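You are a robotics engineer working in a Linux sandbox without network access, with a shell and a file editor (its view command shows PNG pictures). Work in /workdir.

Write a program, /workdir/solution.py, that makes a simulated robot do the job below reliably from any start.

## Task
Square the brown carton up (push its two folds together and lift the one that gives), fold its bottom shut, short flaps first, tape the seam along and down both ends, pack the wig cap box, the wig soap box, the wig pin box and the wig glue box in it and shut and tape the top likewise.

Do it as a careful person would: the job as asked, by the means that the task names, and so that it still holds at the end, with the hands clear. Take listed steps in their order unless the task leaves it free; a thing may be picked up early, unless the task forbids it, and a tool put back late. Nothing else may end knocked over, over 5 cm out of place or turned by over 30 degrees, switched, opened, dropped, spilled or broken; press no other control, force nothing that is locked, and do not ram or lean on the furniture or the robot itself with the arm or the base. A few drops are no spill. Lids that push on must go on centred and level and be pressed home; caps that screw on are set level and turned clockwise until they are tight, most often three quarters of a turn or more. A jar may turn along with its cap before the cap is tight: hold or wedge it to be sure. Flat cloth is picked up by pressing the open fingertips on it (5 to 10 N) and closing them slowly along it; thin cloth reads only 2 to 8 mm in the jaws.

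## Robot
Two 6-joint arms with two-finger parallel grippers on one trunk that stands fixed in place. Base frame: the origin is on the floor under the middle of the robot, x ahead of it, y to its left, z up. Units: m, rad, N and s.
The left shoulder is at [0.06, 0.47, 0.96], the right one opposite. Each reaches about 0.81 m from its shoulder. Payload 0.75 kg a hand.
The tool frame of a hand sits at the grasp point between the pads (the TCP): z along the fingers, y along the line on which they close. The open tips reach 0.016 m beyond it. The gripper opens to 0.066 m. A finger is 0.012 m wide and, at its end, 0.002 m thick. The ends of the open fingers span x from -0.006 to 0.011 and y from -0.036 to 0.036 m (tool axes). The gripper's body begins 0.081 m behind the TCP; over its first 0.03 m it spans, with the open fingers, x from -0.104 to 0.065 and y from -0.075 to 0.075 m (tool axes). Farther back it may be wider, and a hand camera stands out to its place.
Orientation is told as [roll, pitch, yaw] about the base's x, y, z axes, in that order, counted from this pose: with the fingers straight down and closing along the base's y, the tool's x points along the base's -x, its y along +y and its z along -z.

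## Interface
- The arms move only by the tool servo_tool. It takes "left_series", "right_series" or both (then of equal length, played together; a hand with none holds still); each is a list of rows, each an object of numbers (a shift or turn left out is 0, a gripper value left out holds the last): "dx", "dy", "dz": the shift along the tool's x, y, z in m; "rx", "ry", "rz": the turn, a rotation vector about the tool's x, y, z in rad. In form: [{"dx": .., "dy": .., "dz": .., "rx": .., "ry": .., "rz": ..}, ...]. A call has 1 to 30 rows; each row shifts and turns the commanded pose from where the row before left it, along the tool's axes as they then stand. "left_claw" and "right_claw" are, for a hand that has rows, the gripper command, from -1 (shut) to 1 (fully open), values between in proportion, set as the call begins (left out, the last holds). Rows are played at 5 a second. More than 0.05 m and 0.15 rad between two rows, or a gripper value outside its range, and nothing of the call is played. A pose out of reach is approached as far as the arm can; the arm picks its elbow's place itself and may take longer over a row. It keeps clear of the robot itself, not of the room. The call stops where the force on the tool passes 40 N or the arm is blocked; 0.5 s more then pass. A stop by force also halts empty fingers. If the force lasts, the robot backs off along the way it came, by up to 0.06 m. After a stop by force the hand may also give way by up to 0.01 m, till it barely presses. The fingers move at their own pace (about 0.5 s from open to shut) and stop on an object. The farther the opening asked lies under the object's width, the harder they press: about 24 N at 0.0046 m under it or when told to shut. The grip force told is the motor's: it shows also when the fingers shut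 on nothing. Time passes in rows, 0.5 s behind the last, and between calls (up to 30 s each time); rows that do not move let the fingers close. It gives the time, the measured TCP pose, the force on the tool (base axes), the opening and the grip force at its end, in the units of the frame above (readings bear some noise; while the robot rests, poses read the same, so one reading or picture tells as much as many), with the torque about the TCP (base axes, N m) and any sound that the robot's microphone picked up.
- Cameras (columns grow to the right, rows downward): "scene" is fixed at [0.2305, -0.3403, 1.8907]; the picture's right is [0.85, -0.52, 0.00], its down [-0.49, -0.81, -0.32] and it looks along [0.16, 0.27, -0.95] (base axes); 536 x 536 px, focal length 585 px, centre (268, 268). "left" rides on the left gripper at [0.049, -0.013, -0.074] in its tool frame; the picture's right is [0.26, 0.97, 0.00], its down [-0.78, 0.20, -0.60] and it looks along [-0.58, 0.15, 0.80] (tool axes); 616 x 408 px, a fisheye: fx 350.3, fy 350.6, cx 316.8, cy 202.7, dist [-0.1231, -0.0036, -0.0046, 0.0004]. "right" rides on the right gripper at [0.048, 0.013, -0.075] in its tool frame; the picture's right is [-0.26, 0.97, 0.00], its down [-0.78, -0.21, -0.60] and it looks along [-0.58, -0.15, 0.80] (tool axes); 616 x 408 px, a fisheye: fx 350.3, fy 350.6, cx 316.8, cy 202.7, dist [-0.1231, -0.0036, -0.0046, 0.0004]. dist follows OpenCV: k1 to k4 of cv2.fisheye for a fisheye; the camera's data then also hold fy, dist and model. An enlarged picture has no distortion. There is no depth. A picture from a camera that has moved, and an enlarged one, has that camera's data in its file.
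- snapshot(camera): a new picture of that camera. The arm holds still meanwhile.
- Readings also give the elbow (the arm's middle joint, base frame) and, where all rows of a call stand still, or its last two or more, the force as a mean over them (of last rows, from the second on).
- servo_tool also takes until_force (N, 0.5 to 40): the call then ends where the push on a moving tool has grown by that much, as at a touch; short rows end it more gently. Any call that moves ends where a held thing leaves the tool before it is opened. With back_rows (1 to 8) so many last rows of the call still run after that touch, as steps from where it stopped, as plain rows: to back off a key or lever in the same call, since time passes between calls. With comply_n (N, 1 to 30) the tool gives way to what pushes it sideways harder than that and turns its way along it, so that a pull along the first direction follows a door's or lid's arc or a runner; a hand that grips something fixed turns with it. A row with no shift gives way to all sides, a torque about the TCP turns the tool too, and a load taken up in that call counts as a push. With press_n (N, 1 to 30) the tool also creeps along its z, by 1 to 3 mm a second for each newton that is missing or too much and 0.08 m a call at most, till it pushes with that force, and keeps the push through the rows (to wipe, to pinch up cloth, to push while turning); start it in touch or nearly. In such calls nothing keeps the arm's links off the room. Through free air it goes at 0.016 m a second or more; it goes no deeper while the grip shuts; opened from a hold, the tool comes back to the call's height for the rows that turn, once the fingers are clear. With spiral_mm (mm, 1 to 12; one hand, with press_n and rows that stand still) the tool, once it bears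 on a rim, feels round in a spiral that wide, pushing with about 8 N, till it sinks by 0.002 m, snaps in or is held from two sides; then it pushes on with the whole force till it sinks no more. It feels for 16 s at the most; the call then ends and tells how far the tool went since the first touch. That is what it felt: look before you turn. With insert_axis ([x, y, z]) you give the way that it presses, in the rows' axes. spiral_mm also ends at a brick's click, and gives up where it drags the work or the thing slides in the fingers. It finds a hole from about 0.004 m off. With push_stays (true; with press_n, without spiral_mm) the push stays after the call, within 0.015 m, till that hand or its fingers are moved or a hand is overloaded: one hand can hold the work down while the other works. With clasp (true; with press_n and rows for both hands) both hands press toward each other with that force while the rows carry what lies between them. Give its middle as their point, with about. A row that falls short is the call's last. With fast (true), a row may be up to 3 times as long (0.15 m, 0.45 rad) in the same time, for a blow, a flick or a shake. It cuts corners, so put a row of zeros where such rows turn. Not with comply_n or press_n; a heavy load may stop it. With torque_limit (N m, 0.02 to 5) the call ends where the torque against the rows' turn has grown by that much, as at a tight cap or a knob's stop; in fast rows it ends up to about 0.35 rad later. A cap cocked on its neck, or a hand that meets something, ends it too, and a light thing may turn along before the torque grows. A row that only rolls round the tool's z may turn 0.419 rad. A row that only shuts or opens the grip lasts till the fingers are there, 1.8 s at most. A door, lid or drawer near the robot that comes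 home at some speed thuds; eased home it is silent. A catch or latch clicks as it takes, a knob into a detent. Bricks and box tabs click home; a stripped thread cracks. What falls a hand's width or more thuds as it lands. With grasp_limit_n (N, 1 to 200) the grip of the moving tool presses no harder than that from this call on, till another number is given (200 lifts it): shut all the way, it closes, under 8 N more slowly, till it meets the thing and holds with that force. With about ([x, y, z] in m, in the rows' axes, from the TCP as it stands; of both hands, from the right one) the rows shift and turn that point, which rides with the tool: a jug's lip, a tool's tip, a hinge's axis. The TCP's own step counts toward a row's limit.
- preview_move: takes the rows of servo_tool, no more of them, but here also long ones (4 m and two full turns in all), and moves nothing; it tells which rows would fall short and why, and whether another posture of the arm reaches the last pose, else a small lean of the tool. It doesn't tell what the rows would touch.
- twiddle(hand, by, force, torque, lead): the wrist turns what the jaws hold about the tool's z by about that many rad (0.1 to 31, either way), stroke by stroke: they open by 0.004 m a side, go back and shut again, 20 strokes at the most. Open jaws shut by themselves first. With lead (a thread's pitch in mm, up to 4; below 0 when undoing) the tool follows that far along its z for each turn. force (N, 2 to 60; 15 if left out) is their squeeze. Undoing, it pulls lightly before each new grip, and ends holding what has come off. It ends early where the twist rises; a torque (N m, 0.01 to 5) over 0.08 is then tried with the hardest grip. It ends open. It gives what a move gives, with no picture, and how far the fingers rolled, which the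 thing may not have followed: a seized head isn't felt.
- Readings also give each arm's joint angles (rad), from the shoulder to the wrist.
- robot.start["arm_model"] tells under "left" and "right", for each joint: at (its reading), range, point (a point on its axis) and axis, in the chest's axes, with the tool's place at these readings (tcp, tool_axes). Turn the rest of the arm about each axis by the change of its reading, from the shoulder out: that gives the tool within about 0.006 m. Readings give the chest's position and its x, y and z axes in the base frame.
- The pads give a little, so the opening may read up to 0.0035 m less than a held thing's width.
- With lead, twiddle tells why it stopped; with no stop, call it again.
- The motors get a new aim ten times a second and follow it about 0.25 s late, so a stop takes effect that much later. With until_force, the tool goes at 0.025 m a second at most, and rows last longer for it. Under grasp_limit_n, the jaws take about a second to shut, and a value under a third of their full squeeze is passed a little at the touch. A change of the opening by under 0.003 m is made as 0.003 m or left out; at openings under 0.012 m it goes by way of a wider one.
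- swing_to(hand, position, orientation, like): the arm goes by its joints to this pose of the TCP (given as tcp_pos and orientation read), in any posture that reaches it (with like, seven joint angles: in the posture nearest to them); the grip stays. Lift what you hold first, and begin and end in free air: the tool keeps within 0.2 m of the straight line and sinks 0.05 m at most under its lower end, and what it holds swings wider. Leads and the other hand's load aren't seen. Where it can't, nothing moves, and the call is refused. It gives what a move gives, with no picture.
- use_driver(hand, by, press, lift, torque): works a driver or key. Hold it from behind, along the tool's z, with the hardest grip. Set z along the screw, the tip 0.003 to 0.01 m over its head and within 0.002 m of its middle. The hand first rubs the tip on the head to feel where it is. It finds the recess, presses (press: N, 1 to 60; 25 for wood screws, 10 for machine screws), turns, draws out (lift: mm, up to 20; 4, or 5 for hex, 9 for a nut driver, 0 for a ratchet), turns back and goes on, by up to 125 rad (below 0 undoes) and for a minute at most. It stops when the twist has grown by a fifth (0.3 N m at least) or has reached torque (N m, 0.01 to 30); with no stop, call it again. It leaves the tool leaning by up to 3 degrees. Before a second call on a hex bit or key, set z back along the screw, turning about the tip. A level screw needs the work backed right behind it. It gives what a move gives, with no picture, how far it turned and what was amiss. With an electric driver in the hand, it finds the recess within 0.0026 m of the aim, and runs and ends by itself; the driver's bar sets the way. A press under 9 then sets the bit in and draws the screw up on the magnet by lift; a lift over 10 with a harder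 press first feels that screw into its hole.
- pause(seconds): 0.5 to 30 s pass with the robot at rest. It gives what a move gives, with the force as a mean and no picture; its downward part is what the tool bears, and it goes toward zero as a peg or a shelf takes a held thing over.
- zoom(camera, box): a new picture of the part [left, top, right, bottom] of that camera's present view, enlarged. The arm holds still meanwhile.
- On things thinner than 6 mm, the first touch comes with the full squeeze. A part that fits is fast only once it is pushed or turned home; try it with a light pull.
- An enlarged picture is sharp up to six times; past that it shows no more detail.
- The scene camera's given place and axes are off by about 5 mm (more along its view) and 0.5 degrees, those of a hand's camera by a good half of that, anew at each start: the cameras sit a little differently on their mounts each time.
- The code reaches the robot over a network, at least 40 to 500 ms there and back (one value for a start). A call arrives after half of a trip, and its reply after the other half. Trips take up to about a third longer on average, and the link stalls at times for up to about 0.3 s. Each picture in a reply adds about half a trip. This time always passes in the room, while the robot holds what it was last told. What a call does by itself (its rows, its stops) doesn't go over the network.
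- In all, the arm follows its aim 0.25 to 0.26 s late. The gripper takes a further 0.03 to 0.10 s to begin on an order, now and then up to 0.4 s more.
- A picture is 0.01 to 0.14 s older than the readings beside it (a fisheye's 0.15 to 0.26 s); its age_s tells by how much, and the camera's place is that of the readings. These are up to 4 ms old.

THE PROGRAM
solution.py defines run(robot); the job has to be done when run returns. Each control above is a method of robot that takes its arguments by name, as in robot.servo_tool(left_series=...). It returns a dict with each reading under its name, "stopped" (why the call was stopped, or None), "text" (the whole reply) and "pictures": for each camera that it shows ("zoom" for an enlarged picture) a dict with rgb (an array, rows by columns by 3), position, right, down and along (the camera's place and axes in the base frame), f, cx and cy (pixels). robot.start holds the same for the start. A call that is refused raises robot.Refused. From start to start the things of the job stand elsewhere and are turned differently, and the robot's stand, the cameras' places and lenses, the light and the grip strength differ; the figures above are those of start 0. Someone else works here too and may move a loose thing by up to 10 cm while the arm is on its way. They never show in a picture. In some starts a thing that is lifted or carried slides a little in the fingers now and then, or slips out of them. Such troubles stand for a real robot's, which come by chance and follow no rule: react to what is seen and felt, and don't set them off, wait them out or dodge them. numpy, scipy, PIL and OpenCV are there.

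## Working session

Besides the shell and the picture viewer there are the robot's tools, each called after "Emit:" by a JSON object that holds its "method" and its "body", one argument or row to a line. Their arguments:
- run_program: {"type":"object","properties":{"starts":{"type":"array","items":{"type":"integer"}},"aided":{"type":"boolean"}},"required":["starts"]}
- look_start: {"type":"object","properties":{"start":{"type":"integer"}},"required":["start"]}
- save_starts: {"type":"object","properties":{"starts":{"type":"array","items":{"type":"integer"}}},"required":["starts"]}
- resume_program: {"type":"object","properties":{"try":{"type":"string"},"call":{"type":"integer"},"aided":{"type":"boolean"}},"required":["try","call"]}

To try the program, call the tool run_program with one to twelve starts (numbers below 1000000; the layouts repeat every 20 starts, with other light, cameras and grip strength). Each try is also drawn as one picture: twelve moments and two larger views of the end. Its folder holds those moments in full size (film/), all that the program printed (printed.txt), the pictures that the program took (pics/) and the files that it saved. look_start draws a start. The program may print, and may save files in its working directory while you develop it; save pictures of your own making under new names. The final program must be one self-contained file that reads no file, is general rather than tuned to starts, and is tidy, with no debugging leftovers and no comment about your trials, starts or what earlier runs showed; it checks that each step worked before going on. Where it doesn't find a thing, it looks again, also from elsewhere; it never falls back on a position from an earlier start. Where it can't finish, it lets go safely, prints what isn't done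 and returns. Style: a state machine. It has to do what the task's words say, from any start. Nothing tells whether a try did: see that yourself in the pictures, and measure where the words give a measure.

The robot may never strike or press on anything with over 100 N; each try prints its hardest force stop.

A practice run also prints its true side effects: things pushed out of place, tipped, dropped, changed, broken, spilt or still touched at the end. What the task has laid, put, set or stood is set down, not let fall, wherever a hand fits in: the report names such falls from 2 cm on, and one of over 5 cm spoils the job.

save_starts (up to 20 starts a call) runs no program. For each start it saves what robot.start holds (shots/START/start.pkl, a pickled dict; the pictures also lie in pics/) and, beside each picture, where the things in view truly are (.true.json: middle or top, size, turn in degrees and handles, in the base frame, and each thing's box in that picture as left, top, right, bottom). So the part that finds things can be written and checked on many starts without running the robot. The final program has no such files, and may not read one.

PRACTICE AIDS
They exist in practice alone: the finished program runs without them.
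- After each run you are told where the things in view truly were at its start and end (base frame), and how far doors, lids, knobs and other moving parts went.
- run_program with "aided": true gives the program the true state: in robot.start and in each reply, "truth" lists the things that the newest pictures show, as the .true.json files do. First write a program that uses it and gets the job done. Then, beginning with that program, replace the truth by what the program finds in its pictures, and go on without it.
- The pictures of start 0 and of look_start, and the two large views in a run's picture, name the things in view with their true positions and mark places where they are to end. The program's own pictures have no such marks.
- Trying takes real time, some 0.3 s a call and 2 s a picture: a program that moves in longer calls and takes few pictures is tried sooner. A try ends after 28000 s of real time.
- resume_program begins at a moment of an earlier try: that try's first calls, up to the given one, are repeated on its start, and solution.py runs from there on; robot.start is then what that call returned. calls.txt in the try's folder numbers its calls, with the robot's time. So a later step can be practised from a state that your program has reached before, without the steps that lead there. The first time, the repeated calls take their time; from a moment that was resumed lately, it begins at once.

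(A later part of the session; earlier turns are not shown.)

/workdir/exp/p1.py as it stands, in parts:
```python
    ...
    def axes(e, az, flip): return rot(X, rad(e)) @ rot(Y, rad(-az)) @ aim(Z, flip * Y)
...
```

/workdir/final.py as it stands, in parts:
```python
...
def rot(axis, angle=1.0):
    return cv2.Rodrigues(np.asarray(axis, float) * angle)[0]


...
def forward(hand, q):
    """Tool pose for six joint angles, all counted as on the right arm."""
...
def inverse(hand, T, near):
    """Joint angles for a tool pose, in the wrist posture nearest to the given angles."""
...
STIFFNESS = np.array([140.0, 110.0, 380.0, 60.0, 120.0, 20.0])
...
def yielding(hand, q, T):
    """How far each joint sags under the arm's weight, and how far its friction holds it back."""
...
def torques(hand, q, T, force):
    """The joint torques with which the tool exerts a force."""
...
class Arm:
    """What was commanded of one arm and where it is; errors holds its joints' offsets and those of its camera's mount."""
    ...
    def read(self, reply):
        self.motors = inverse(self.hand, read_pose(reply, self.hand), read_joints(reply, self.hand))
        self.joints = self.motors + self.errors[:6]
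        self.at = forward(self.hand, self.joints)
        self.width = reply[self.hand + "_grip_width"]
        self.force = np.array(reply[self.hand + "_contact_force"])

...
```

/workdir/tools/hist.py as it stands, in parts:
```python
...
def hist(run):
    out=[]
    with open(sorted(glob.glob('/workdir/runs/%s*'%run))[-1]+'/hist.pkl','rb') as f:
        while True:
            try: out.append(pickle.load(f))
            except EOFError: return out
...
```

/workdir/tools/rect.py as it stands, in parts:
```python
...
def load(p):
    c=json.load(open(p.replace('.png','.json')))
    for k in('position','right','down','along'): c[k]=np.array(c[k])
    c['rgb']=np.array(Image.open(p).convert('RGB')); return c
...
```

```bash
cd /workdir; for s in 9 13 0 2 6; do grep -E "^STATE (square_up|drag|stand_up)|table|pressed|span|opening|opened|TROUBLE|^    (left|right) \(\d*" runs/093_start$s/log.txt | awk '/STATE stand_up/{exit} {print}' | sed 's/array//g; s/ t[0-9]*\]/]/' | cut -c1-150; echo; done
```

```text
    left (0, 80) cost 0.2 gap 160 graze inf [-0.32 -0.32  2.14 -0.26  1.12  1.32] [-0.32 -0.32  2.14 -0.26  1.12  1.32]
    right (0, 280) cost 0.1 gap 161 graze inf [ 0.87  0.07  1.72  0.11  1.05 -0.73] [ 0.87  0.07  1.72  0.11  1.05 -0.73]
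STATE square_up [58]
    left (15, 1, 0) cost 5.1 gap 9 graze 18 [-0.36  0.29  2.27 -0.8   0.31  1.99] [-0.32  0.46  2.13 -1.41  0.75  2.49]
    right (0, 1, 8) cost 1.1 gap 22 graze 32 [ 0.68  0.56  1.72  0.48  0.67 -1.24] [ 0.63  0.29  1.66  0.68  0.9  -1.29]
    table {'left': ([-1.9, 11.1,  1. ]), 'right': ([ -0.6, -12.5,   1.3])}
  [69] pressed L m 0,-1,0 w0 R m -6,5,-3 w0 | true 400,105,748 az90 ez 10,0,0 co2 fl 0,0,0,0
    span 361.3 361.0 {'left': ([-1.9, 11.1,  1. ]), 'right': ([-0.6, 14.1,  1.3])}
  [70] opening L m 1,-1,1 w0 R m -3,-2,-5 w0 | true 401,106,770 az90 ez 10,0,0 co2 fl 0,0,0,0
    TROUBLE the flat carton doesn't open
    left (0, 140) cost 0.2 gap 134 graze inf [-0.52 -0.61  2.49 -0.04  0.57  1.94] [-0.52 -0.61  2.49 -0.04  0.57  1.94]
    right (0, 260) cost 0.2 gap 153 graze inf [ 0.94 -0.02  1.86 -0.08  0.93 -0.86] [ 0.94 -0.02  1.86 -0.08  0.93 -0.86]
STATE drag [80]
    left (0, 300) cost 0.3 gap 143 graze inf [ 0.16 -0.02  2.31 -1.16  1.45 -0.03] [ 0.16 -0.02  2.31 -1.16  1.45 -0.03]
    right (0, 260) cost 0.0 gap 156 graze inf [ 0.92 -0.03  1.86 -0.08  0.93 -0.89] [ 0.92 -0.03  1.86 -0.08  0.93 -0.89]
STATE square_up [93]
    left (15, 1, 8) cost 4.7 gap 17 graze 2 [-0.38  0.31  2.24 -0.76  0.32  1.93] [-0.37  0.43  2.08 -1.2   0.65  2.24]
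    right (0, 1, 8) cost 1.3 gap 17 graze 32 [ 0.66  0.57  1.71  0.49  0.68 -1.26] [ 0.62  0.3   1.63  0.68  0.91 -1.3 ]
    table {'left': ([-1.4, 10.5,  1.4]), 'right': ([ -0.3, -12. ,   1.6])}
  [105] pressed L m 0,0,0 w0 R m -3,5,-2 w0 | true 410,98,746 az89 ez 10,0,0 co2 fl 0,0,0,0
    span 361.7 356.7 {'left': ([-1.4, 10.5,  1.4]), 'right': ([-0.3, 13.8,  3.1])}
  [106] opening L m 0,-1,0 w0 R m -3,3,-1 w0 | true 410,101,770 az89 ez 10,0,0 co20 fl 0,0,0,0
  [107] opened L m 0,-3,7 w0 R m 1,1,0 w0 | true 413,46,895 az-180 ez 10,0,0 co133 fl 0,0,0,0
    left (0, 160) cost 0.3 gap 193 graze inf [-0.6  -0.66  2.35  0.01  0.6   2.15] [-0.6  -0.66  2.35  0.01  0.6   2.15]
    right (0, 240) cost 0.2 gap 193 graze inf [ 0.94 -0.19  1.84 -0.21  1.   -1.12] [ 0.94 -0.19  1.84 -0.21  1.   -1.12]

    left (0, 80) cost 0.2 gap 131 graze inf [-0.39 -0.44  2.23 -0.24  1.13  1.24] [-0.39 -0.44  2.23 -0.24  1.13  1.24]
    right (0, 280) cost 0.0 gap 131 graze inf [ 0.94 -0.02  1.83  0.08  1.02 -0.64] [ 0.94 -0.02  1.83  0.08  1.02 -0.64]
STATE drag [58]
    left (0, 80) cost 0.3 gap 167 graze inf [-0.44 -0.25  2.07 -0.24  1.09  1.2 ] [-0.44 -0.25  2.07 -0.24  1.09  1.2 ]
    right (0, 280) cost 0.1 gap 167 graze inf [ 0.78 -0.01  1.81  0.14  1.04 -0.82] [ 0.78 -0.01  1.81  0.14  1.04 -0.82]
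STATE square_up [72]
    left (15, 1, 8) cost 4.4 gap 23 graze 2 [-0.44  0.32  2.22 -0.71  0.29  1.81] [-0.37  0.42  2.1  -1.22  0.64  2.25]
    right (0, 1, 0) cost 1.0 gap 14 graze 32 [ 0.57  0.54  1.83  0.79  0.64 -1.63] [ 0.62  0.31  1.63  0.69  0.92 -1.31]
    table {'left': ([-2.1,  9.8,  1.8]), 'right': ([  1.7, -10.8,   1.7])}
  [84] pressed L m 0,0,0 w0 R m 0,1,-1 w0 | true 405,77,746 az91 ez 10,0,0 co2 fl 0,0,0,0
    span 364.0 358.4 {'left': ([-2.1,  9.8,  1.8]), 'right': ([ 1.4, 15.1,  1.7])}
  [85] opening L m 0,0,0 w0 R m 0,1,3 w0 | true 405,81,771 az91 ez 10,0,0 co21 fl 0,0,0,0
  [86] opened L m 1,-3,7 w0 R m 2,-1,1 w0 | true 408,43,896 az-177 ez 10,0,0 co135 fl 0,0,0,0
    left (0, 160) cost 0.3 gap 192 graze inf [-0.61 -0.66  2.35  0.02  0.6   2.14] [-0.61 -0.66  2.35  0.02  0.6   2.14]
    right (0, 240) cost 0.2 gap 192 graze inf [ 0.95 -0.19  1.84 -0.22  1.   -1.11] [ 0.95 -0.19  1.84 -0.22  1.   -1.11]

    left (0, 80) cost 0.2 gap 200 graze inf [-0.27  0.02  1.78 -0.27  1.16  1.37] [-0.27  0.02  1.78 -0.27  1.16  1.37]
    right (0, 280) cost 0.1 gap 214 graze inf [ 0.65  0.27  1.45  0.17  1.15 -0.95] [ 0.65  0.27  1.45  0.17  1.15 -0.95]
STATE drag [58]
    left (0, 100) cost 0.3 gap 168 graze inf [-0.53 -0.3   2.14 -0.11  0.92  1.36] [-0.53 -0.3   2.14 -0.11  0.92  1.36]
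    right (0, 280) cost 0.0 gap 175 graze inf [ 0.74 -0.01  1.82  0.15  1.05 -0.87] [ 0.74 -0.01  1.82  0.15  1.05 -0.87]
STATE square_up [72]
    left (15, 1, 8) cost 3.4 gap 23 graze 2 [-0.4   0.39  2.08 -0.65  0.39  1.86] [-0.34  0.5   1.95 -1.08  0.74  2.19]
    right (0, 1, 8) cost 1.1 gap 21 graze 32 [ 0.63  0.51  1.81  0.51  0.62 -1.26] [ 0.63  0.28  1.66  0.66  0.85 -1.22]
    table {'left': ([-0.6, 12.3,  1.1]), 'right': ([ -1.3, -12.9,   0.4])}
  [81] pressed L m 0,-1,0 w0 R m -2,1,-1 w0 | true 418,68,746 az86 ez 10,-1,0 co2 fl 0,0,0,0
    span 364.7 359.2 {'left': ([-0.6, 12.3,  1.1]), 'right': ([ 0.9, 15.2,  0.4])}
  [82] opening L m 0,-1,0 w0 R m -2,2,1 w0 | true 416,73,770 az85 ez 10,-1,0 co21 fl 0,0,0,0
  [83] opened L m 1,-2,8 w0 R m 1,-1,2 w0 | true 416,44,895 az176 ez 10,-1,0 co133 fl 0,0,0,0
    left (0, 160) cost 0.2 gap 193 graze inf [-0.55 -0.62  2.32 -0.06  0.59  2.24] [-0.55 -0.62  2.32 -0.06  0.59  2.24]
    right (0, 240) cost 0.2 gap 199 graze inf [ 0.9  -0.17  1.82 -0.2   0.99 -1.16] [ 0.9  -0.17  1.82 -0.2   0.99 -1.16]

    left (0, 80) cost 0.2 gap 200 graze inf [-0.52  0.11  1.67 -0.21  1.12  1.1 ] [-0.52  0.11  1.67 -0.21  1.12  1.1 ]
    right (0, 280) cost 0.2 gap 214 graze inf [ 0.46  0.08  1.71  0.23  1.12 -1.16] [ 0.46  0.08  1.71  0.23  1.12 -1.16]
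STATE drag [58]
    left (0, 80) cost 0.1 gap 160 graze inf [-0.74 -0.09  1.91 -0.15  1.04  0.87] [-0.74 -0.09  1.91 -0.15  1.04  0.87]
    right (0, 260) cost 0.3 gap 156 graze inf [ 0.62 -0.31  2.15  0.07  0.91 -1.25] [ 0.62 -0.31  2.15  0.07  0.91 -1.25]
STATE square_up [72]
    left (15, 1, 8) cost 4.1 gap 22 graze 2 [-0.68  0.43  2.   -0.32  0.31  1.22] [-0.49  0.46  2.02 -1.22  0.59  2.14]
    right (0, 1, 8) cost 1.0 gap 21 graze 32 [ 0.41  0.41  2.    0.6   0.66 -1.62] [ 0.53  0.22  1.76  0.71  0.93 -1.41]
    table {'left': ([-0.7, 11.1,  1.1]), 'right': ([ -1.8, -13.4,   1.2])}
  [81] pressed L m 0,-1,1 w0 R m -2,2,-1 w0 | true 409,-26,746 az89 ez 10,0,0 co2 fl 0,0,0,0
    span 363.2 358.1 {'left': ([-0.7, 11.1,  1.1]), 'right': ([-1.8, 15.4,  1.2])}
  [82] opening L m 0,-1,1 w0 R m 0,1,1 w0 | true 409,-23,770 az89 ez 10,0,0 co21 fl 0,0,0,0
  [84] opened L m 2,-1,8 w0 R m 1,-1,1 w0 | true 412,-6,897 az-180 ez 10,0,0 co135 fl 0,0,0,0
    left (0, 160) cost 0.4 gap 191 graze inf [-0.81 -0.56  2.29  0.29  0.59  1.78] [-0.81 -0.56  2.29  0.29  0.59  1.78]
    right (0, 240) cost 0.2 gap 193 graze inf [ 0.84 -0.32  1.96 -0.16  0.99 -1.23] [ 0.84 -0.32  1.96 -0.16  0.99 -1.23]

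    left (0, 0) cost 0.3 gap 142 graze inf [ 0.36 -0.12  2.15 -0.58  1.7   0.82] [ 0.36 -0.12  2.15 -0.58  1.7   0.82]
    right (0, 280) cost 0.0 gap 123 graze inf [ 1.1   0.24  1.49  0.02  1.1  -0.46] [ 1.1   0.24  1.49  0.02  1.1  -0.46]
STATE drag [58]
    left (0, 300) cost 0.3 gap 129 graze inf [ 0.52  0.02  2.25 -0.93  1.69  0.09] [ 0.52  0.02  2.25 -0.93  1.69  0.09]
    right (0, 280) cost 0.0 gap 147 graze inf [ 1.02  0.25  1.47  0.05  1.11 -0.55] [ 1.02  0.25  1.47  0.05  1.11 -0.55]
STATE square_up [72]
    left (15, -1, 8) cost 4.5 gap 11 graze 6 [-0.04  0.22  2.4  -0.94  0.4  -0.71] [-0.3   0.37  2.2  -1.24  0.67 -0.79]
    right (0, 1, 0) cost 1.1 gap 14 graze 32 [ 0.82  0.69  1.52  0.62  0.62 -1.21] [ 0.71  0.31  1.62  0.66  0.86 -1.21]
    table {'left': ([-2.6, 10.8, -1.5]), 'right': ([  0.8, -11.3,   0.2])}
  [83] pressed L m 1,1,0 w0 R m 1,0,-3 w0 | true 382,196,746 az90 ez 10,0,0 co2 fl 0,0,0,0
    span 370.3 369.6 {'left': ([-2.6, 10.8, -1.5]), 'right': ([ 0.8, 10.8,  0.2])}
  [84] opening L m 1,-1,0 w0 R m -12,-9,-43 w0 | true 376,195,748 az88 ez 10,0,0 co3 fl 0,0,0,0
    TROUBLE the flat carton doesn't open
    left (0, 240) cost 0.3 gap 70 graze inf [ 0.7  -0.19  2.58 -1.19  1.5  -0.69] [ 0.7  -0.19  2.58 -1.19  1.5  -0.69]
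    right (0, 320) cost 0.3 gap 162 graze inf [ 0.87  0.29  1.47  0.45  1.16 -0.25] [ 0.87  0.29  1.47  0.45  1.16 -0.25]
STATE drag [94]
    left (0, 300) cost 0.3 gap 129 graze inf [ 0.51  0.02  2.25 -0.93  1.69  0.09] [ 0.51  0.02  2.25 -0.93  1.69  0.09]
    right (0, 320) cost 0.0 gap 162 graze inf [ 0.86  0.28  1.48  0.45  1.16 -0.26] [ 0.86  0.28  1.48  0.45  1.16 -0.26]
STATE square_up [107]
    left (15, -1, 8) cost 4.4 gap 11 graze 6 [-0.03  0.24  2.36 -0.91  0.42 -0.73] [-0.29  0.38  2.17 -1.21  0.68 -0.8 ]
    right (0, 1, 0) cost 1.1 gap 14 graze 32 [ 0.82  0.7   1.51  0.62  0.62 -1.19] [ 0.71  0.32  1.61  0.65  0.85 -1.2 ]
    table {'left': ([-2.8, 10.7, -1.7]), 'right': ([  1.5, -11.6,  -0. ])}
  [119] pressed L m 2,0,0 w0 R m 1,0,-5 w0 | true 387,196,747 az89 ez 10,0,0 co2 fl 0,0,0,0
    span 370.2 369.7 {'left': ([-2.8, 10.7, -1.7]), 'right': ([ 1.8, 10.9,  1.5])}
  [120] opening L m 0,-1,0 w0 R m -11,-9,-46 w0 | true 388,195,747 az88 ez 10,0,0 co3 fl 0,0,0,0
    TROUBLE the flat carton doesn't open
    left (0, 240) cost 0.3 gap 75 graze inf [ 0.68 -0.18  2.56 -1.2   1.49 -0.7 ] [ 0.68 -0.18  2.56 -1.2   1.49 -0.7 ]
    right (0, 240) cost 0.2 gap 138 graze inf [ 1.16  0.19  1.63 -0.36  0.9  -0.81] [ 1.16  0.19  1.63 -0.36  0.9  -0.81]
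STATE drag [130]
    left (0, 300) cost 0.4 gap 131 graze inf [ 0.51  0.03  2.24 -0.93  1.69  0.09] [ 0.51  0.03  2.24 -0.93  1.69  0.09]
    right (0, 240) cost 0.0 gap 136 graze inf [ 1.16  0.17  1.65 -0.37  0.9  -0.8 ] [ 1.16  0.17  1.65 -0.37  0.9  -0.8 ]
STATE square_up [143]
    left (15, -1, 8) cost 4.5 gap 10 graze 6 [-0.04  0.25  2.34 -0.88  0.44 -0.71] [-0.27  0.38  2.17 -1.17  0.72 -0.78]
    right (0, 1, 8) cost 1.1 gap 22 graze 32 [ 0.88  0.68  1.48  0.35  0.69 -0.87] [ 0.76  0.28  1.67  0.63  0.79 -1.11]
    table {'left': ([-2.7, 10.6, -1.5]), 'right': ([ -0.2, -11.7,  -0.4])}
  [152] pressed L m 1,0,0 w0 R m 1,0,-3 w0 | true 384,193,747 az87 ez 10,0,0 co2 fl 0,0,0,0
    span 369.2 369.6 {'left': ([-2.7, 10.6, -1.5]), 'right': ([ 1.2, 11.3, -1.9])}
  [153] opening L m 0,-1,0 w0 R m -12,-9,-43 w0 | true 377,191,750 az85 ez 10,-1,0 co2 fl 0,0,0,0
    TROUBLE the flat carton doesn't open
    TROUBLE a move was stopped: stopped in row 3 (right hand): the force on the tool passed its limit at 45 N (the readings are from after the stop); 
    left (0, 240) cost 0.3 gap 69 graze inf [ 0.69 -0.2   2.59 -1.2   1.5  -0.69] [ 0.69 -0.2   2.59 -1.2   1.5  -0.69]
    right (0, 260) cost 0.1 gap 142 graze inf [ 1.1   0.21  1.55 -0.15  1.02 -0.68] [ 1.1   0.21  1.55 -0.15  1.02 -0.68]
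STATE square_up [165]
    left (15, -1, 8) cost 4.8 gap 9 graze 6 [-0.01  0.27  2.32 -0.86  0.47 -0.68] [-0.25  0.39  2.17 -1.13  0.75 -0.77]
    right (0, 1, 8) cost 1.1 gap 24 graze 32 [ 0.91  0.68  1.49  0.33  0.67 -0.79] [ 0.8   0.26  1.7   0.6   0.74 -1.04]
    table {'left': ([-2.4, 10.5, -1.6]), 'right': ([ -1.3, -12.1,  -0.2])}
  [174] pressed L m 1,0,0 w0 R m 0,0,-5 w0 | true 378,199,747 az85 ez 10,-1,0 co2 fl 0,0,0,0
    TROUBLE a move was stopped: stopped in row 12 (right hand): the arm was blocked (hand on something outside); the commanded pose is now the measure
    left (0, 240) cost 0.3 gap 66 graze inf [ 0.73 -0.2   2.58 -1.17  1.52 -0.69] [ 0.73 -0.2   2.58 -1.17  1.52 -0.69]
    right (0, 260) cost 0.1 gap 140 graze inf [ 1.12  0.23  1.52 -0.16  1.03 -0.67] [ 1.12  0.23  1.52 -0.16  1.03 -0.67]
    left (0, 240) cost 0.1 gap 59 graze inf [ 0.79 -0.19  2.58 -1.12  1.56 -0.67] [ 0.79 -0.19  2.58 -1.12  1.56 -0.67]
    right (0, 260) cost 0.1 gap 133 graze inf [ 1.14  0.25  1.5  -0.17  1.04 -0.64] [ 1.14  0.25  1.5  -0.17  1.04 -0.64]
grep: warning: stray \ before d
grep: warning: stray \ before d
grep: warning: stray \ before d
grep: warning: stray \ before d
grep: warning: stray \ before d
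```

```bash
cd /workdir; cat tools/h.py; python3 tools/h.py 093_start3 79 86; python3 tools/h.py 093_start13 81 86 right; grep -A3 "pressed" runs/093_start3/log.txt | head -8 | cut -c1-400
```

```text
import pickle,sys,glob,numpy as np
exec(''.join(open(f).read() for f in sorted(glob.glob('/workdir/src/[a-d]_*.py'))))
np.set_printoptions(precision=1,suppress=True,linewidth=200)
d=glob.glob('/workdir/runs/%s*'%sys.argv[1])[0]; a,b=int(sys.argv[2]),int(sys.argv[3]); hands=sys.argv[4:] or HANDS
f=open(d+'/hist.pkl','rb')
while True:
    try: n,k,r,arms=pickle.load(f)
    except EOFError: break
    if a<=n<=b:
        s='%d %s t%.0f'%(n,k[:5],r.get('time',0))
        for h in hands:
            if h+'_tcp_pos' not in r: continue
            A=Arm(h); A.__dict__.update(arms[h]); A.read(r)
            s+=' | %s tip %s goal %s sent-mot %s F %s push %s w%.0f'%(h[0],apply(A.at,TIP*Z)*1000,apply(A.goal,TIP*Z)*1000,(A.sent[:3,3]-forward(h,A.motors)[:3,3])*1000,A.force,A.push,A.width*1000)
        print(s)
79 servo t119 | l tip [420.1 398.4 739.3] goal [419.9 398.2 739.5] sent-mot [-2.1  0.1 -2.7] F [ 2.   3.4 14.2] push [-0. -0. -8.] w0 | r tip [389.   -1.9 746.7] goal [388.8  -1.2 748. ] sent-mot [ 5.7  7.6 31. ] F [ 9.5 11.  -8.8] push [0. 0. 0.] w0
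80 servo t120 | l tip [420.  398.3 739.4] goal [419.9 398.2 739.5] sent-mot [-2.   0.1 -2.7] F [ 1.2  2.6 15.3] push [-0. -0. -8.] w0 | r tip [388.9  -2.3 748.4] goal [388.8  -1.2 748. ] sent-mot [ 5.5  8.6 30.7] F [ 7.4  8.8 -9. ] push [0. 0. 0.] w0
81 servo t121 | l tip [420.  398.3 739.4] goal [419.9 398.2 739.5] sent-mot [-2.   0.1 -2.7] F [ 1.8  2.2 13.7] push [-0. -0. -8.] w0 | r tip [388.   -1.5 748.7] goal [388.8  -1.2 748. ] sent-mot [2.3 4.6 6.9] F [-6.6 -8.1  5. ] push [0. 0. 0.] w0
82 servo t122 | l tip [420.  398.3 739.4] goal [419.9 398.2 739.5] sent-mot [-2.   0.1 -2.7] F [ 1.1  3.1 13.5] push [-0. -0. -8.] w0 | r tip [389.9   1.2 750.8] goal [388.8  -1.2 748. ] sent-mot [3.1 4.6 6.8] F [-11.2 -14.    4.8] push [0. 0. 0.] w0
83 servo t124 | l tip [420.1 398.6 739.3] goal [419.9 398.2 739.5] sent-mot [-2.1 -0.1 -2.7] F [ 0.3  1.9 12.1] push [-0. -0. -8.] w0 | r tip [392.6  18.9 745.1] goal [391.   24.1 748. ] sent-mot [ 0.  10.5  9.9] F [-14.3 -23.3   6.7] push [0. 0. 0.] w0
84 servo t125 | l tip [420.  398.5 739.3] goal [419.9 398.2 739.5] sent-mot [-10.4 -25.4  -2.3] F [-1.3 25.2 12.6] push [ -1.7 -21.9  -7.5] w0 | r tip [391.9  19.8 745.2] goal [390.6  19.3 748. ] sent-mot [-13.2  34.8  48.4] F [17.7 -0.5 -5.7] push [ 1.7 21.9 -0.5] w0
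85 servo t128 | l tip [420.6 397.9 739.4] goal [419.9 398.2 739.5] sent-mot [ -5.9 -14.4  -0.5] F [-0.4 14.6  7.2] push [ -1.  -12.8  -6. ] w0 | r tip [379.5  19.9 753.6] goal [391.3  28.2 794.1] sent-mot [ 4.  31.3 84.1] F [ 15.2   8.3 -27.2] push [ 1.  12.8 -2. ] w0
86 servo t129 | l tip [420.7 398.1 739.6] goal [420.6 397.9 739.4] sent-mot [ 5.  -0.3  7. ] F [-0.7 -0.5 -0.6] push [0. 0. 0.] w0 | r tip [382.1  19.7 756.6] goal [379.5  19.9 753.6] sent-mot [ 1.8  6.8 15.9] F [-1.6 -3.  -0.6] push [0. 0. 0.] w0
81 servo t141 | r tip [ 410.5 -137.5  749.4] goal [ 409.6 -137.5  747.7] sent-mot [-0.1  2.   2.7] F [-1.8 -1.2  4.1] push [0. 0. 0.] w0
82 servo t142 | r tip [ 409.9 -137.6  746.7] goal [ 409.6 -137.5  747.7] sent-mot [2.7 4.  5.9] F [-10.   -7.7   4.3] push [0. 0. 0.] w0
83 servo t145 | r tip [ 409.5 -111.7  746.1] goal [ 409.3 -111.9  747.7] sent-mot [3.  4.4 5.3] F [-10.5  -8.8   4.2] push [0. 0. 0.] w0
84 servo t146 | r tip [ 409.4 -111.1  746.3] goal [ 409.3 -111.6  747.7] sent-mot [-9.8 32.1 29.9] F [ 12.  -17.3  -5.9] push [-0.4 22.  -0.3] w0
85 servo t150 | r tip [ 408.9 -101.6  796.6] goal [ 409.2 -102.7  793.7] sent-mot [-3.7 21.8 26.8] F [ -1.2 -14.2  -6.2] push [-0.3 12.9 -1.9] w0
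86 servo t157 | r tip [410.8 -39.5 892.3] goal [408.6 -38.6 891.1] sent-mot [-5.3  5.9  2.2] F [ 2.  -4.   6.8] push [-0.2  5.  -0.2] w0
  [84 t125] pressed L m 0,0,0 w0 R m 1,0,-3 w0 | true 410,207,746 az86 ez 10,-1,0 co2 fl 0,0,0,0
    span 369.5 370.1 {'left': array([-2.9, 10.6, -2.3]), 'right': array([ 1.4, 10.4,  1.3])}
  [85 t128] opening L m 1,0,0 w0 R m -11,-8,-40 w0 | true 407,206,750 az84 ez 10,-1,0 co5 fl 0,0,0,0
    TROUBLE the flat carton doesn't open
--
  [104 t177] pressed L m 0,0,0 w0 R m 2,1,-1 w0 | true 408,213,746 az84 ez 10,-1,0 co2 fl 0,0,0,0
    span 369.0 369.7 {'left': array([-2.6, 10.2, -2.4]), 'right': array([-0.3, 10.1,  0. ])}
  [105 t180] opening L m 1,-1,0 w0 R m -10,-7,-37 w0 | true 402,213,751 az82 ez 10,-1,0 co6 fl 0,0,0,0
```

```bash
cd /workdir; cat > tools/hj.py <<'EOF'
# joint-space errors: hj.py RUN a b hand
import pickle,sys,glob,numpy as np
exec(''.join(open(f).read() for f in sorted(glob.glob('/workdir/src/[a-d]_*.py'))))
np.set_printoptions(precision=1,suppress=True,linewidth=200)
d=glob.glob('/workdir/runs/%s*'%sys.argv[1])[0]; a,b=int(sys.argv[2]),int(sys.argv[3]); h=sys.argv[4]
f=open(d+'/hist.pkl','rb')
while True:
    try: n,k,r,arms=pickle.load(f)
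    except EOFError: break
    if a<=n<=b and h+'_tcp_pos' in r:
        A=Arm(h); A.__dict__.update(arms[h]); A.read(r); qs=inverse(h,A.sent,A.motors); sag,fr=yielding(h,A.joints,A.at)
        print(n,'q',np.round(A.motors,2).tolist(),'err',(A.motors-qs)*1000,'sag',sag[1:3]*1000,'fr',fr[1:3]*1000,'tau(F)',torques(h,A.joints,A.at,A.force)[:3],'F',A.force)
EOF
python3 tools/hj.py 093_start3 78 86 right;  python3 tools/hj.py 093_start6 82 85 right; python3 tools/hj.py 093_start9 68 70 right; python3 tools/hj.py 093_start13 83 86 right
```

```text
78 q [0.88, 0.82, 1.37, 0.37, 0.62, -0.81] err [  2.6 -30.2  -4.9   5.6  -5.9   0.7] sag [27.4  5.9] fr [23.4  7.5] tau(F) [ 1.  -6.6 -0.9] F [-7.5 -7.5 15.5]
79 q [0.88, 0.81, 1.37, 0.36, 0.64, -0.8] err [-0.8 52.5  3.5  2.9 -5.5 -4.1] sag [27.4  5.9] fr [23.4  7.5] tau(F) [-0.8  2.1 -2.5] F [ 9.5 11.  -8.8]
80 q [0.88, 0.81, 1.37, 0.36, 0.64, -0.8] err [-1.5 50.4  5.5 -1.7 -3.4 -1.3] sag [27.3  5.9] fr [23.4  7.6] tau(F) [-0.5  2.8 -1.4] F [ 7.4  8.8 -9. ]
81 q [0.88, 0.81, 1.37, 0.36, 0.64, -0.8] err [-1.2  6.4  8.7 -6.1  3.6  3.5] sag [27.3  5.9] fr [23.4  7.6] tau(F) [ 0.4 -0.8  2.2] F [-6.6 -8.1  5. ]
82 q [0.88, 0.81, 1.37, 0.37, 0.64, -0.81] err [-1.2  4.3 13.4  0.7  0.8 -2.8] sag [27.4  5.9] fr [23.4  7.6] tau(F) [0.6 0.8 4.9] F [-11.2 -14.    4.8]
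83 q [0.9, 0.88, 1.24, 0.31, 0.7, -0.74] err [-9.6  4.6 20.3 -8.1  4.5 -7. ] sag [28.4  6.1] fr [24.1  7.7] tau(F) [-0.8  1.5  7.2] F [-14.3 -23.3   6.7]
84 q [0.9, 0.87, 1.26, 0.33, 0.68, -0.75] err [-47.4  65.7  18.1 -35.2  21.6  -0.1] sag [28.3  6.1] fr [24.   7.7] tau(F) [-8.7  1.2 -1.9] F [17.7 -0.5 -5.7]
85 q [0.92, 0.87, 1.22, 0.29, 0.78, -0.69] err [-22.8 118.5  36.3 -13.7  -1.6  -6.9] sag [28.4  6.2] fr [24.   7.7] tau(F) [-4.7 12.7  3.1] F [ 15.2   8.3 -27.2]
86 q [0.91, 0.86, 1.22, 0.29, 0.78, -0.69] err [-3.9 23.9  4.2 -4.7  5.2  1.8] sag [28.4  6.2] fr [24.1  7.7] tau(F) [-0.2  1.   1.3] F [-1.6 -3.  -0.6]
82 q [0.84, 0.83, 1.41, 0.64, 0.63, -1.18] err [-11.7   1.8  21.7   2.2  -0.3  -8.8] sag [27.3  5.8] fr [23.3  7.5] tau(F) [0.2 0.9 6.5] F [-14.2 -19.8   7.1]
83 q [0.84, 0.83, 1.41, 0.65, 0.63, -1.19] err [-53.8  61.9  11.9 -36.4  16.3   5. ] sag [27.3  5.8] fr [23.3  7.5] tau(F) [-9.6  4.9  3. ] F [ 11.8 -12.4  -8.1]
84 q [0.86, 0.81, 1.39, 0.57, 0.7, -1.08] err [-27.1 123.9  29.2 -11.6  -1.2 -10.1] sag [27.2  5.8] fr [23.3  7.5] tau(F) [-5.9 14.2  4.7] F [ 14.6   3.  -29.3]
85 q [0.86, 0.8, 1.39, 0.56, 0.71, -1.07] err [ -3.6  11.3   3.5 -11.4   6.7   4.6] sag [27.2  5.9] fr [23.3  7.5] tau(F) [-1.1 -2.2 -1.1] F [ 1.4 -1.4  3.9]
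68 q [0.72, 0.68, 1.65, 0.54, 0.61, -1.18] err [-3.7  3.6 16.4  2.1 -4.1 -1.2] sag [24.8  5.2] fr [21.7  7.2] tau(F) [1.  1.5 6. ] F [-13.6 -12.3   4.4]
69 q [0.73, 0.68, 1.65, 0.56, 0.61, -1.19] err [-41.8  52.3  17.1 -26.8  12.3  -2.5] sag [24.8  5.2] fr [21.7  7.2] tau(F) [-6.6  5.4  5.8] F [  2.  -17.5  -6.7]
70 q [0.73, 0.6, 1.63, 0.48, 0.71, -1.1] err [-34.5  50.5  29.2 -12.2   1.6 -10.3] sag [24.6  5.7] fr [21.6  7.4] tau(F) [-5.8  6.2  6.3] F [  1.1 -16.   -9.1]
83 q [0.62, 0.66, 1.75, 0.85, 0.57, -1.59] err [-4.1  6.   8.3 -4.5  4.1  1. ] sag [23.8  4.8] fr [21.1  7. ] tau(F) [0.6 0.7 4.4] F [-10.5  -8.8   4.2]
84 q [0.62, 0.66, 1.75, 0.85, 0.57, -1.59] err [-58.3  48.5  14.3 -35.2  -0.6  -4.2] sag [23.8  4.8] fr [21.1  7. ] tau(F) [-10.3   2.9   1.6] F [ 12.  -17.3  -5.9]
85 q [0.64, 0.56, 1.74, 0.74, 0.65, -1.44] err [-38.5  41.1  19.2  -7.5   3.6 -14.6] sag [23.6  5.4] fr [21.   7.3] tau(F) [-4.5  4.5  5.2] F [ -1.2 -14.2  -6.2]
86 q [0.66, 0.47, 1.67, 1.08, 0.72, -1.6] err [-12.6   1.3  -1.2 -19.6   0.1   9.6] sag [23.8  6.3] fr [21.1  7.7] tau(F) [-2.2 -3.6 -2.1] F [ 2.  -4.   6.8]
```

```bash
cd /workdir; cat > /tmp/e.py <<'EOF'
s=open('tools/hj.py').read()
s=s[:s.index("        print(n,'q'")]+'''        q=A.motors; T=forward(h,q); base=rot(Z,q[0]); fore=base@rot(Y,q[1]+q[2]); axes=np.array([Z,base[:,1],base[:,1],fore[:,2],(fore@rot(Z,q[3]))[:,1],T[:3,2]])
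        tau=torques(h,q,T,A.force)+axes@np.array(r[h+'_wrist_torque'])
        print(n,'q',np.round(A.motors,2).tolist()[:5],'K*err',((A.motors-qs-sag)*STIFFNESS)[:5],'fr',(fr*STIFFNESS)[1:3],'tau',tau[:5],'F',A.force)
'''
open('tools/hj.py','w').write(s)
EOF
python3 /tmp/e.py; python3 tools/hj.py 093_start3 78 86 right;  python3 tools/hj.py 093_start6 82 85 right; python3 tools/hj.py 093_start9 68 70 right; python3 tools/hj.py 093_start13 83 86 right; python3 tools/hj.py 093_start3 83 86 left
```

```text
78 q [0.88, 0.82, 1.37, 0.37, 0.62] K*err [ 0.4 -6.3 -4.1  0.4 -0.8] fr [2.6 2.9] tau [ 0.9 -7.  -1.3  0.4  0.8] F [-7.5 -7.5 15.5]
79 q [0.88, 0.81, 1.37, 0.36, 0.64] K*err [-0.1  2.8 -0.9  0.2 -0.8] fr [2.6 2.9] tau [-0.9  2.  -2.7  0.1 -2.5] F [ 9.5 11.  -8.8]
80 q [0.88, 0.81, 1.37, 0.36, 0.64] K*err [-0.2  2.5 -0.2 -0.  -0.5] fr [2.6 2.9] tau [-0.6  2.7 -1.6  0.  -1.9] F [ 7.4  8.8 -9. ]
81 q [0.88, 0.81, 1.37, 0.36, 0.64] K*err [-0.2 -2.3  1.1 -0.3  0.3] fr [2.6 2.9] tau [ 0.5 -0.5  2.5 -0.1  2. ] F [-6.6 -8.1  5. ]
82 q [0.88, 0.81, 1.37, 0.37, 0.64] K*err [-0.2 -2.5  2.8  0.1 -0. ] fr [2.6 2.9] tau [ 0.5  0.6  4.8 -0.2  3. ] F [-11.2 -14.    4.8]
83 q [0.9, 0.88, 1.24, 0.31, 0.7] K*err [-1.3 -2.6  5.4 -0.4  0.4] fr [2.6 2.9] tau [-1.   1.1  6.9 -0.7  4.3] F [-14.3 -23.3   6.7]
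84 q [0.9, 0.87, 1.26, 0.33, 0.68] K*err [-6.6  4.1  4.5 -2.   2.5] fr [2.6 2.9] tau [-8.6  2.  -1.  -2.  -1.6] F [17.7 -0.5 -5.7]
85 q [0.92, 0.87, 1.22, 0.29, 0.78] K*err [-3.2  9.9 11.4 -0.8 -0.3] fr [2.6 2.9] tau [-4.9 12.8  3.1 -1.6 -2.2] F [ 15.2   8.3 -27.2]
86 q [0.91, 0.86, 1.22, 0.29, 0.78] K*err [-0.5 -0.5 -0.8 -0.2  0.5] fr [2.6 2.9] tau [-0.2  0.8  1.1 -0.2  0.4] F [-1.6 -3.  -0.6]
82 q [0.84, 0.83, 1.41, 0.64, 0.63] K*err [-1.6 -2.8  6.1  0.2 -0.1] fr [2.6 2.8] tau [-0.   0.6  6.3 -0.9  3.4] F [-14.2 -19.8   7.1]
83 q [0.84, 0.83, 1.41, 0.65, 0.63] K*err [-7.5  3.8  2.3 -2.1  1.9] fr [2.6 2.8] tau [-9.8  5.   3.1 -1.9 -1.2] F [ 11.8 -12.4  -8.1]
84 q [0.86, 0.81, 1.39, 0.57, 0.7] K*err [-3.8 10.6  8.9 -0.6 -0.2] fr [2.6 2.9] tau [-6.2 13.9  4.4 -2.  -2.4] F [ 14.6   3.  -29.3]
85 q [0.86, 0.8, 1.39, 0.56, 0.71] K*err [-0.5 -1.8 -0.9 -0.6  0.7] fr [2.6 2.9] tau [-0.9 -1.9 -0.9 -0.2  0. ] F [ 1.4 -1.4  3.9]
68 q [0.72, 0.68, 1.65, 0.54, 0.61] K*err [-0.5 -2.3  4.2  0.2 -0.5] fr [2.4 2.7] tau [ 0.8  1.1  5.7 -0.5  2.8] F [-13.6 -12.3   4.4]
69 q [0.73, 0.68, 1.65, 0.56, 0.61] K*err [-5.8  3.   4.5 -1.5  1.4] fr [2.4 2.7] tau [-6.7  5.6  6.  -2.   0.8] F [  2.  -17.5  -6.7]
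70 q [0.73, 0.6, 1.63, 0.48, 0.71] K*err [-4.8  2.8  8.9 -0.6  0.1] fr [2.4 2.8] tau [-6.   6.   6.1 -2.1  1. ] F [  1.1 -16.   -9.1]
83 q [0.62, 0.66, 1.75, 0.85, 0.57] K*err [-0.6 -2.   1.3 -0.2  0.5] fr [2.3 2.7] tau [ 0.6  0.7  4.4 -0.6  2. ] F [-10.5  -8.8   4.2]
84 q [0.62, 0.66, 1.75, 0.85, 0.57] K*err [-8.2  2.7  3.6 -2.  -0.1] fr [2.3 2.7] tau [-10.2   3.1   1.8  -2.   -2.6] F [ 12.  -17.3  -5.9]
85 q [0.64, 0.56, 1.74, 0.74, 0.65] K*err [-5.4  1.9  5.2 -0.3  0.4] fr [2.3 2.8] tau [-4.8  4.3  5.1 -1.8  0.1] F [ -1.2 -14.2  -6.2]
86 q [0.66, 0.47, 1.67, 1.08, 0.72] K*err [-1.8 -2.5 -2.8 -1.   0. ] fr [2.3 2.9] tau [-2.3 -3.6 -2.1  0.2 -0.5] F [ 2.  -4.   6.8]
83 q [0.01, 0.44, 2.24, -1.03, 0.41] K*err [ 0.5 -2.6 -1.9 -0.6  0.7] fr [1.9 2.4] tau [ 0.5 -4.2 -2.1 -0.2  0.4] F [ 0.3  1.9 12.1]
84 q [0.01, 0.44, 2.24, -1.03, 0.41] K*err [ 8.2 -2.8 -2.6  0.4 -3.1] fr [1.9 2.4] tau [ 9.2 -4.6 -2.   0.9 -4.1] F [-1.3 25.2 12.6]
85 q [0.01, 0.44, 2.24, -1.03, 0.41] K*err [ 4.7 -2.1 -3.   0.4 -1.5] fr [1.9 2.4] tau [ 5.3 -2.5 -1.2  0.3 -2. ] F [-0.4 14.6  7.2]
86 q [0.01, 0.44, 2.24, -1.02, 0.41] K*err [-0.1 -0.1 -0.2  0.4 -0.1] fr [1.9 2.4] tau [-0.1  0.2  0.3 -0.1 -0. ] F [-0.7 -0.5 -0.6]
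```

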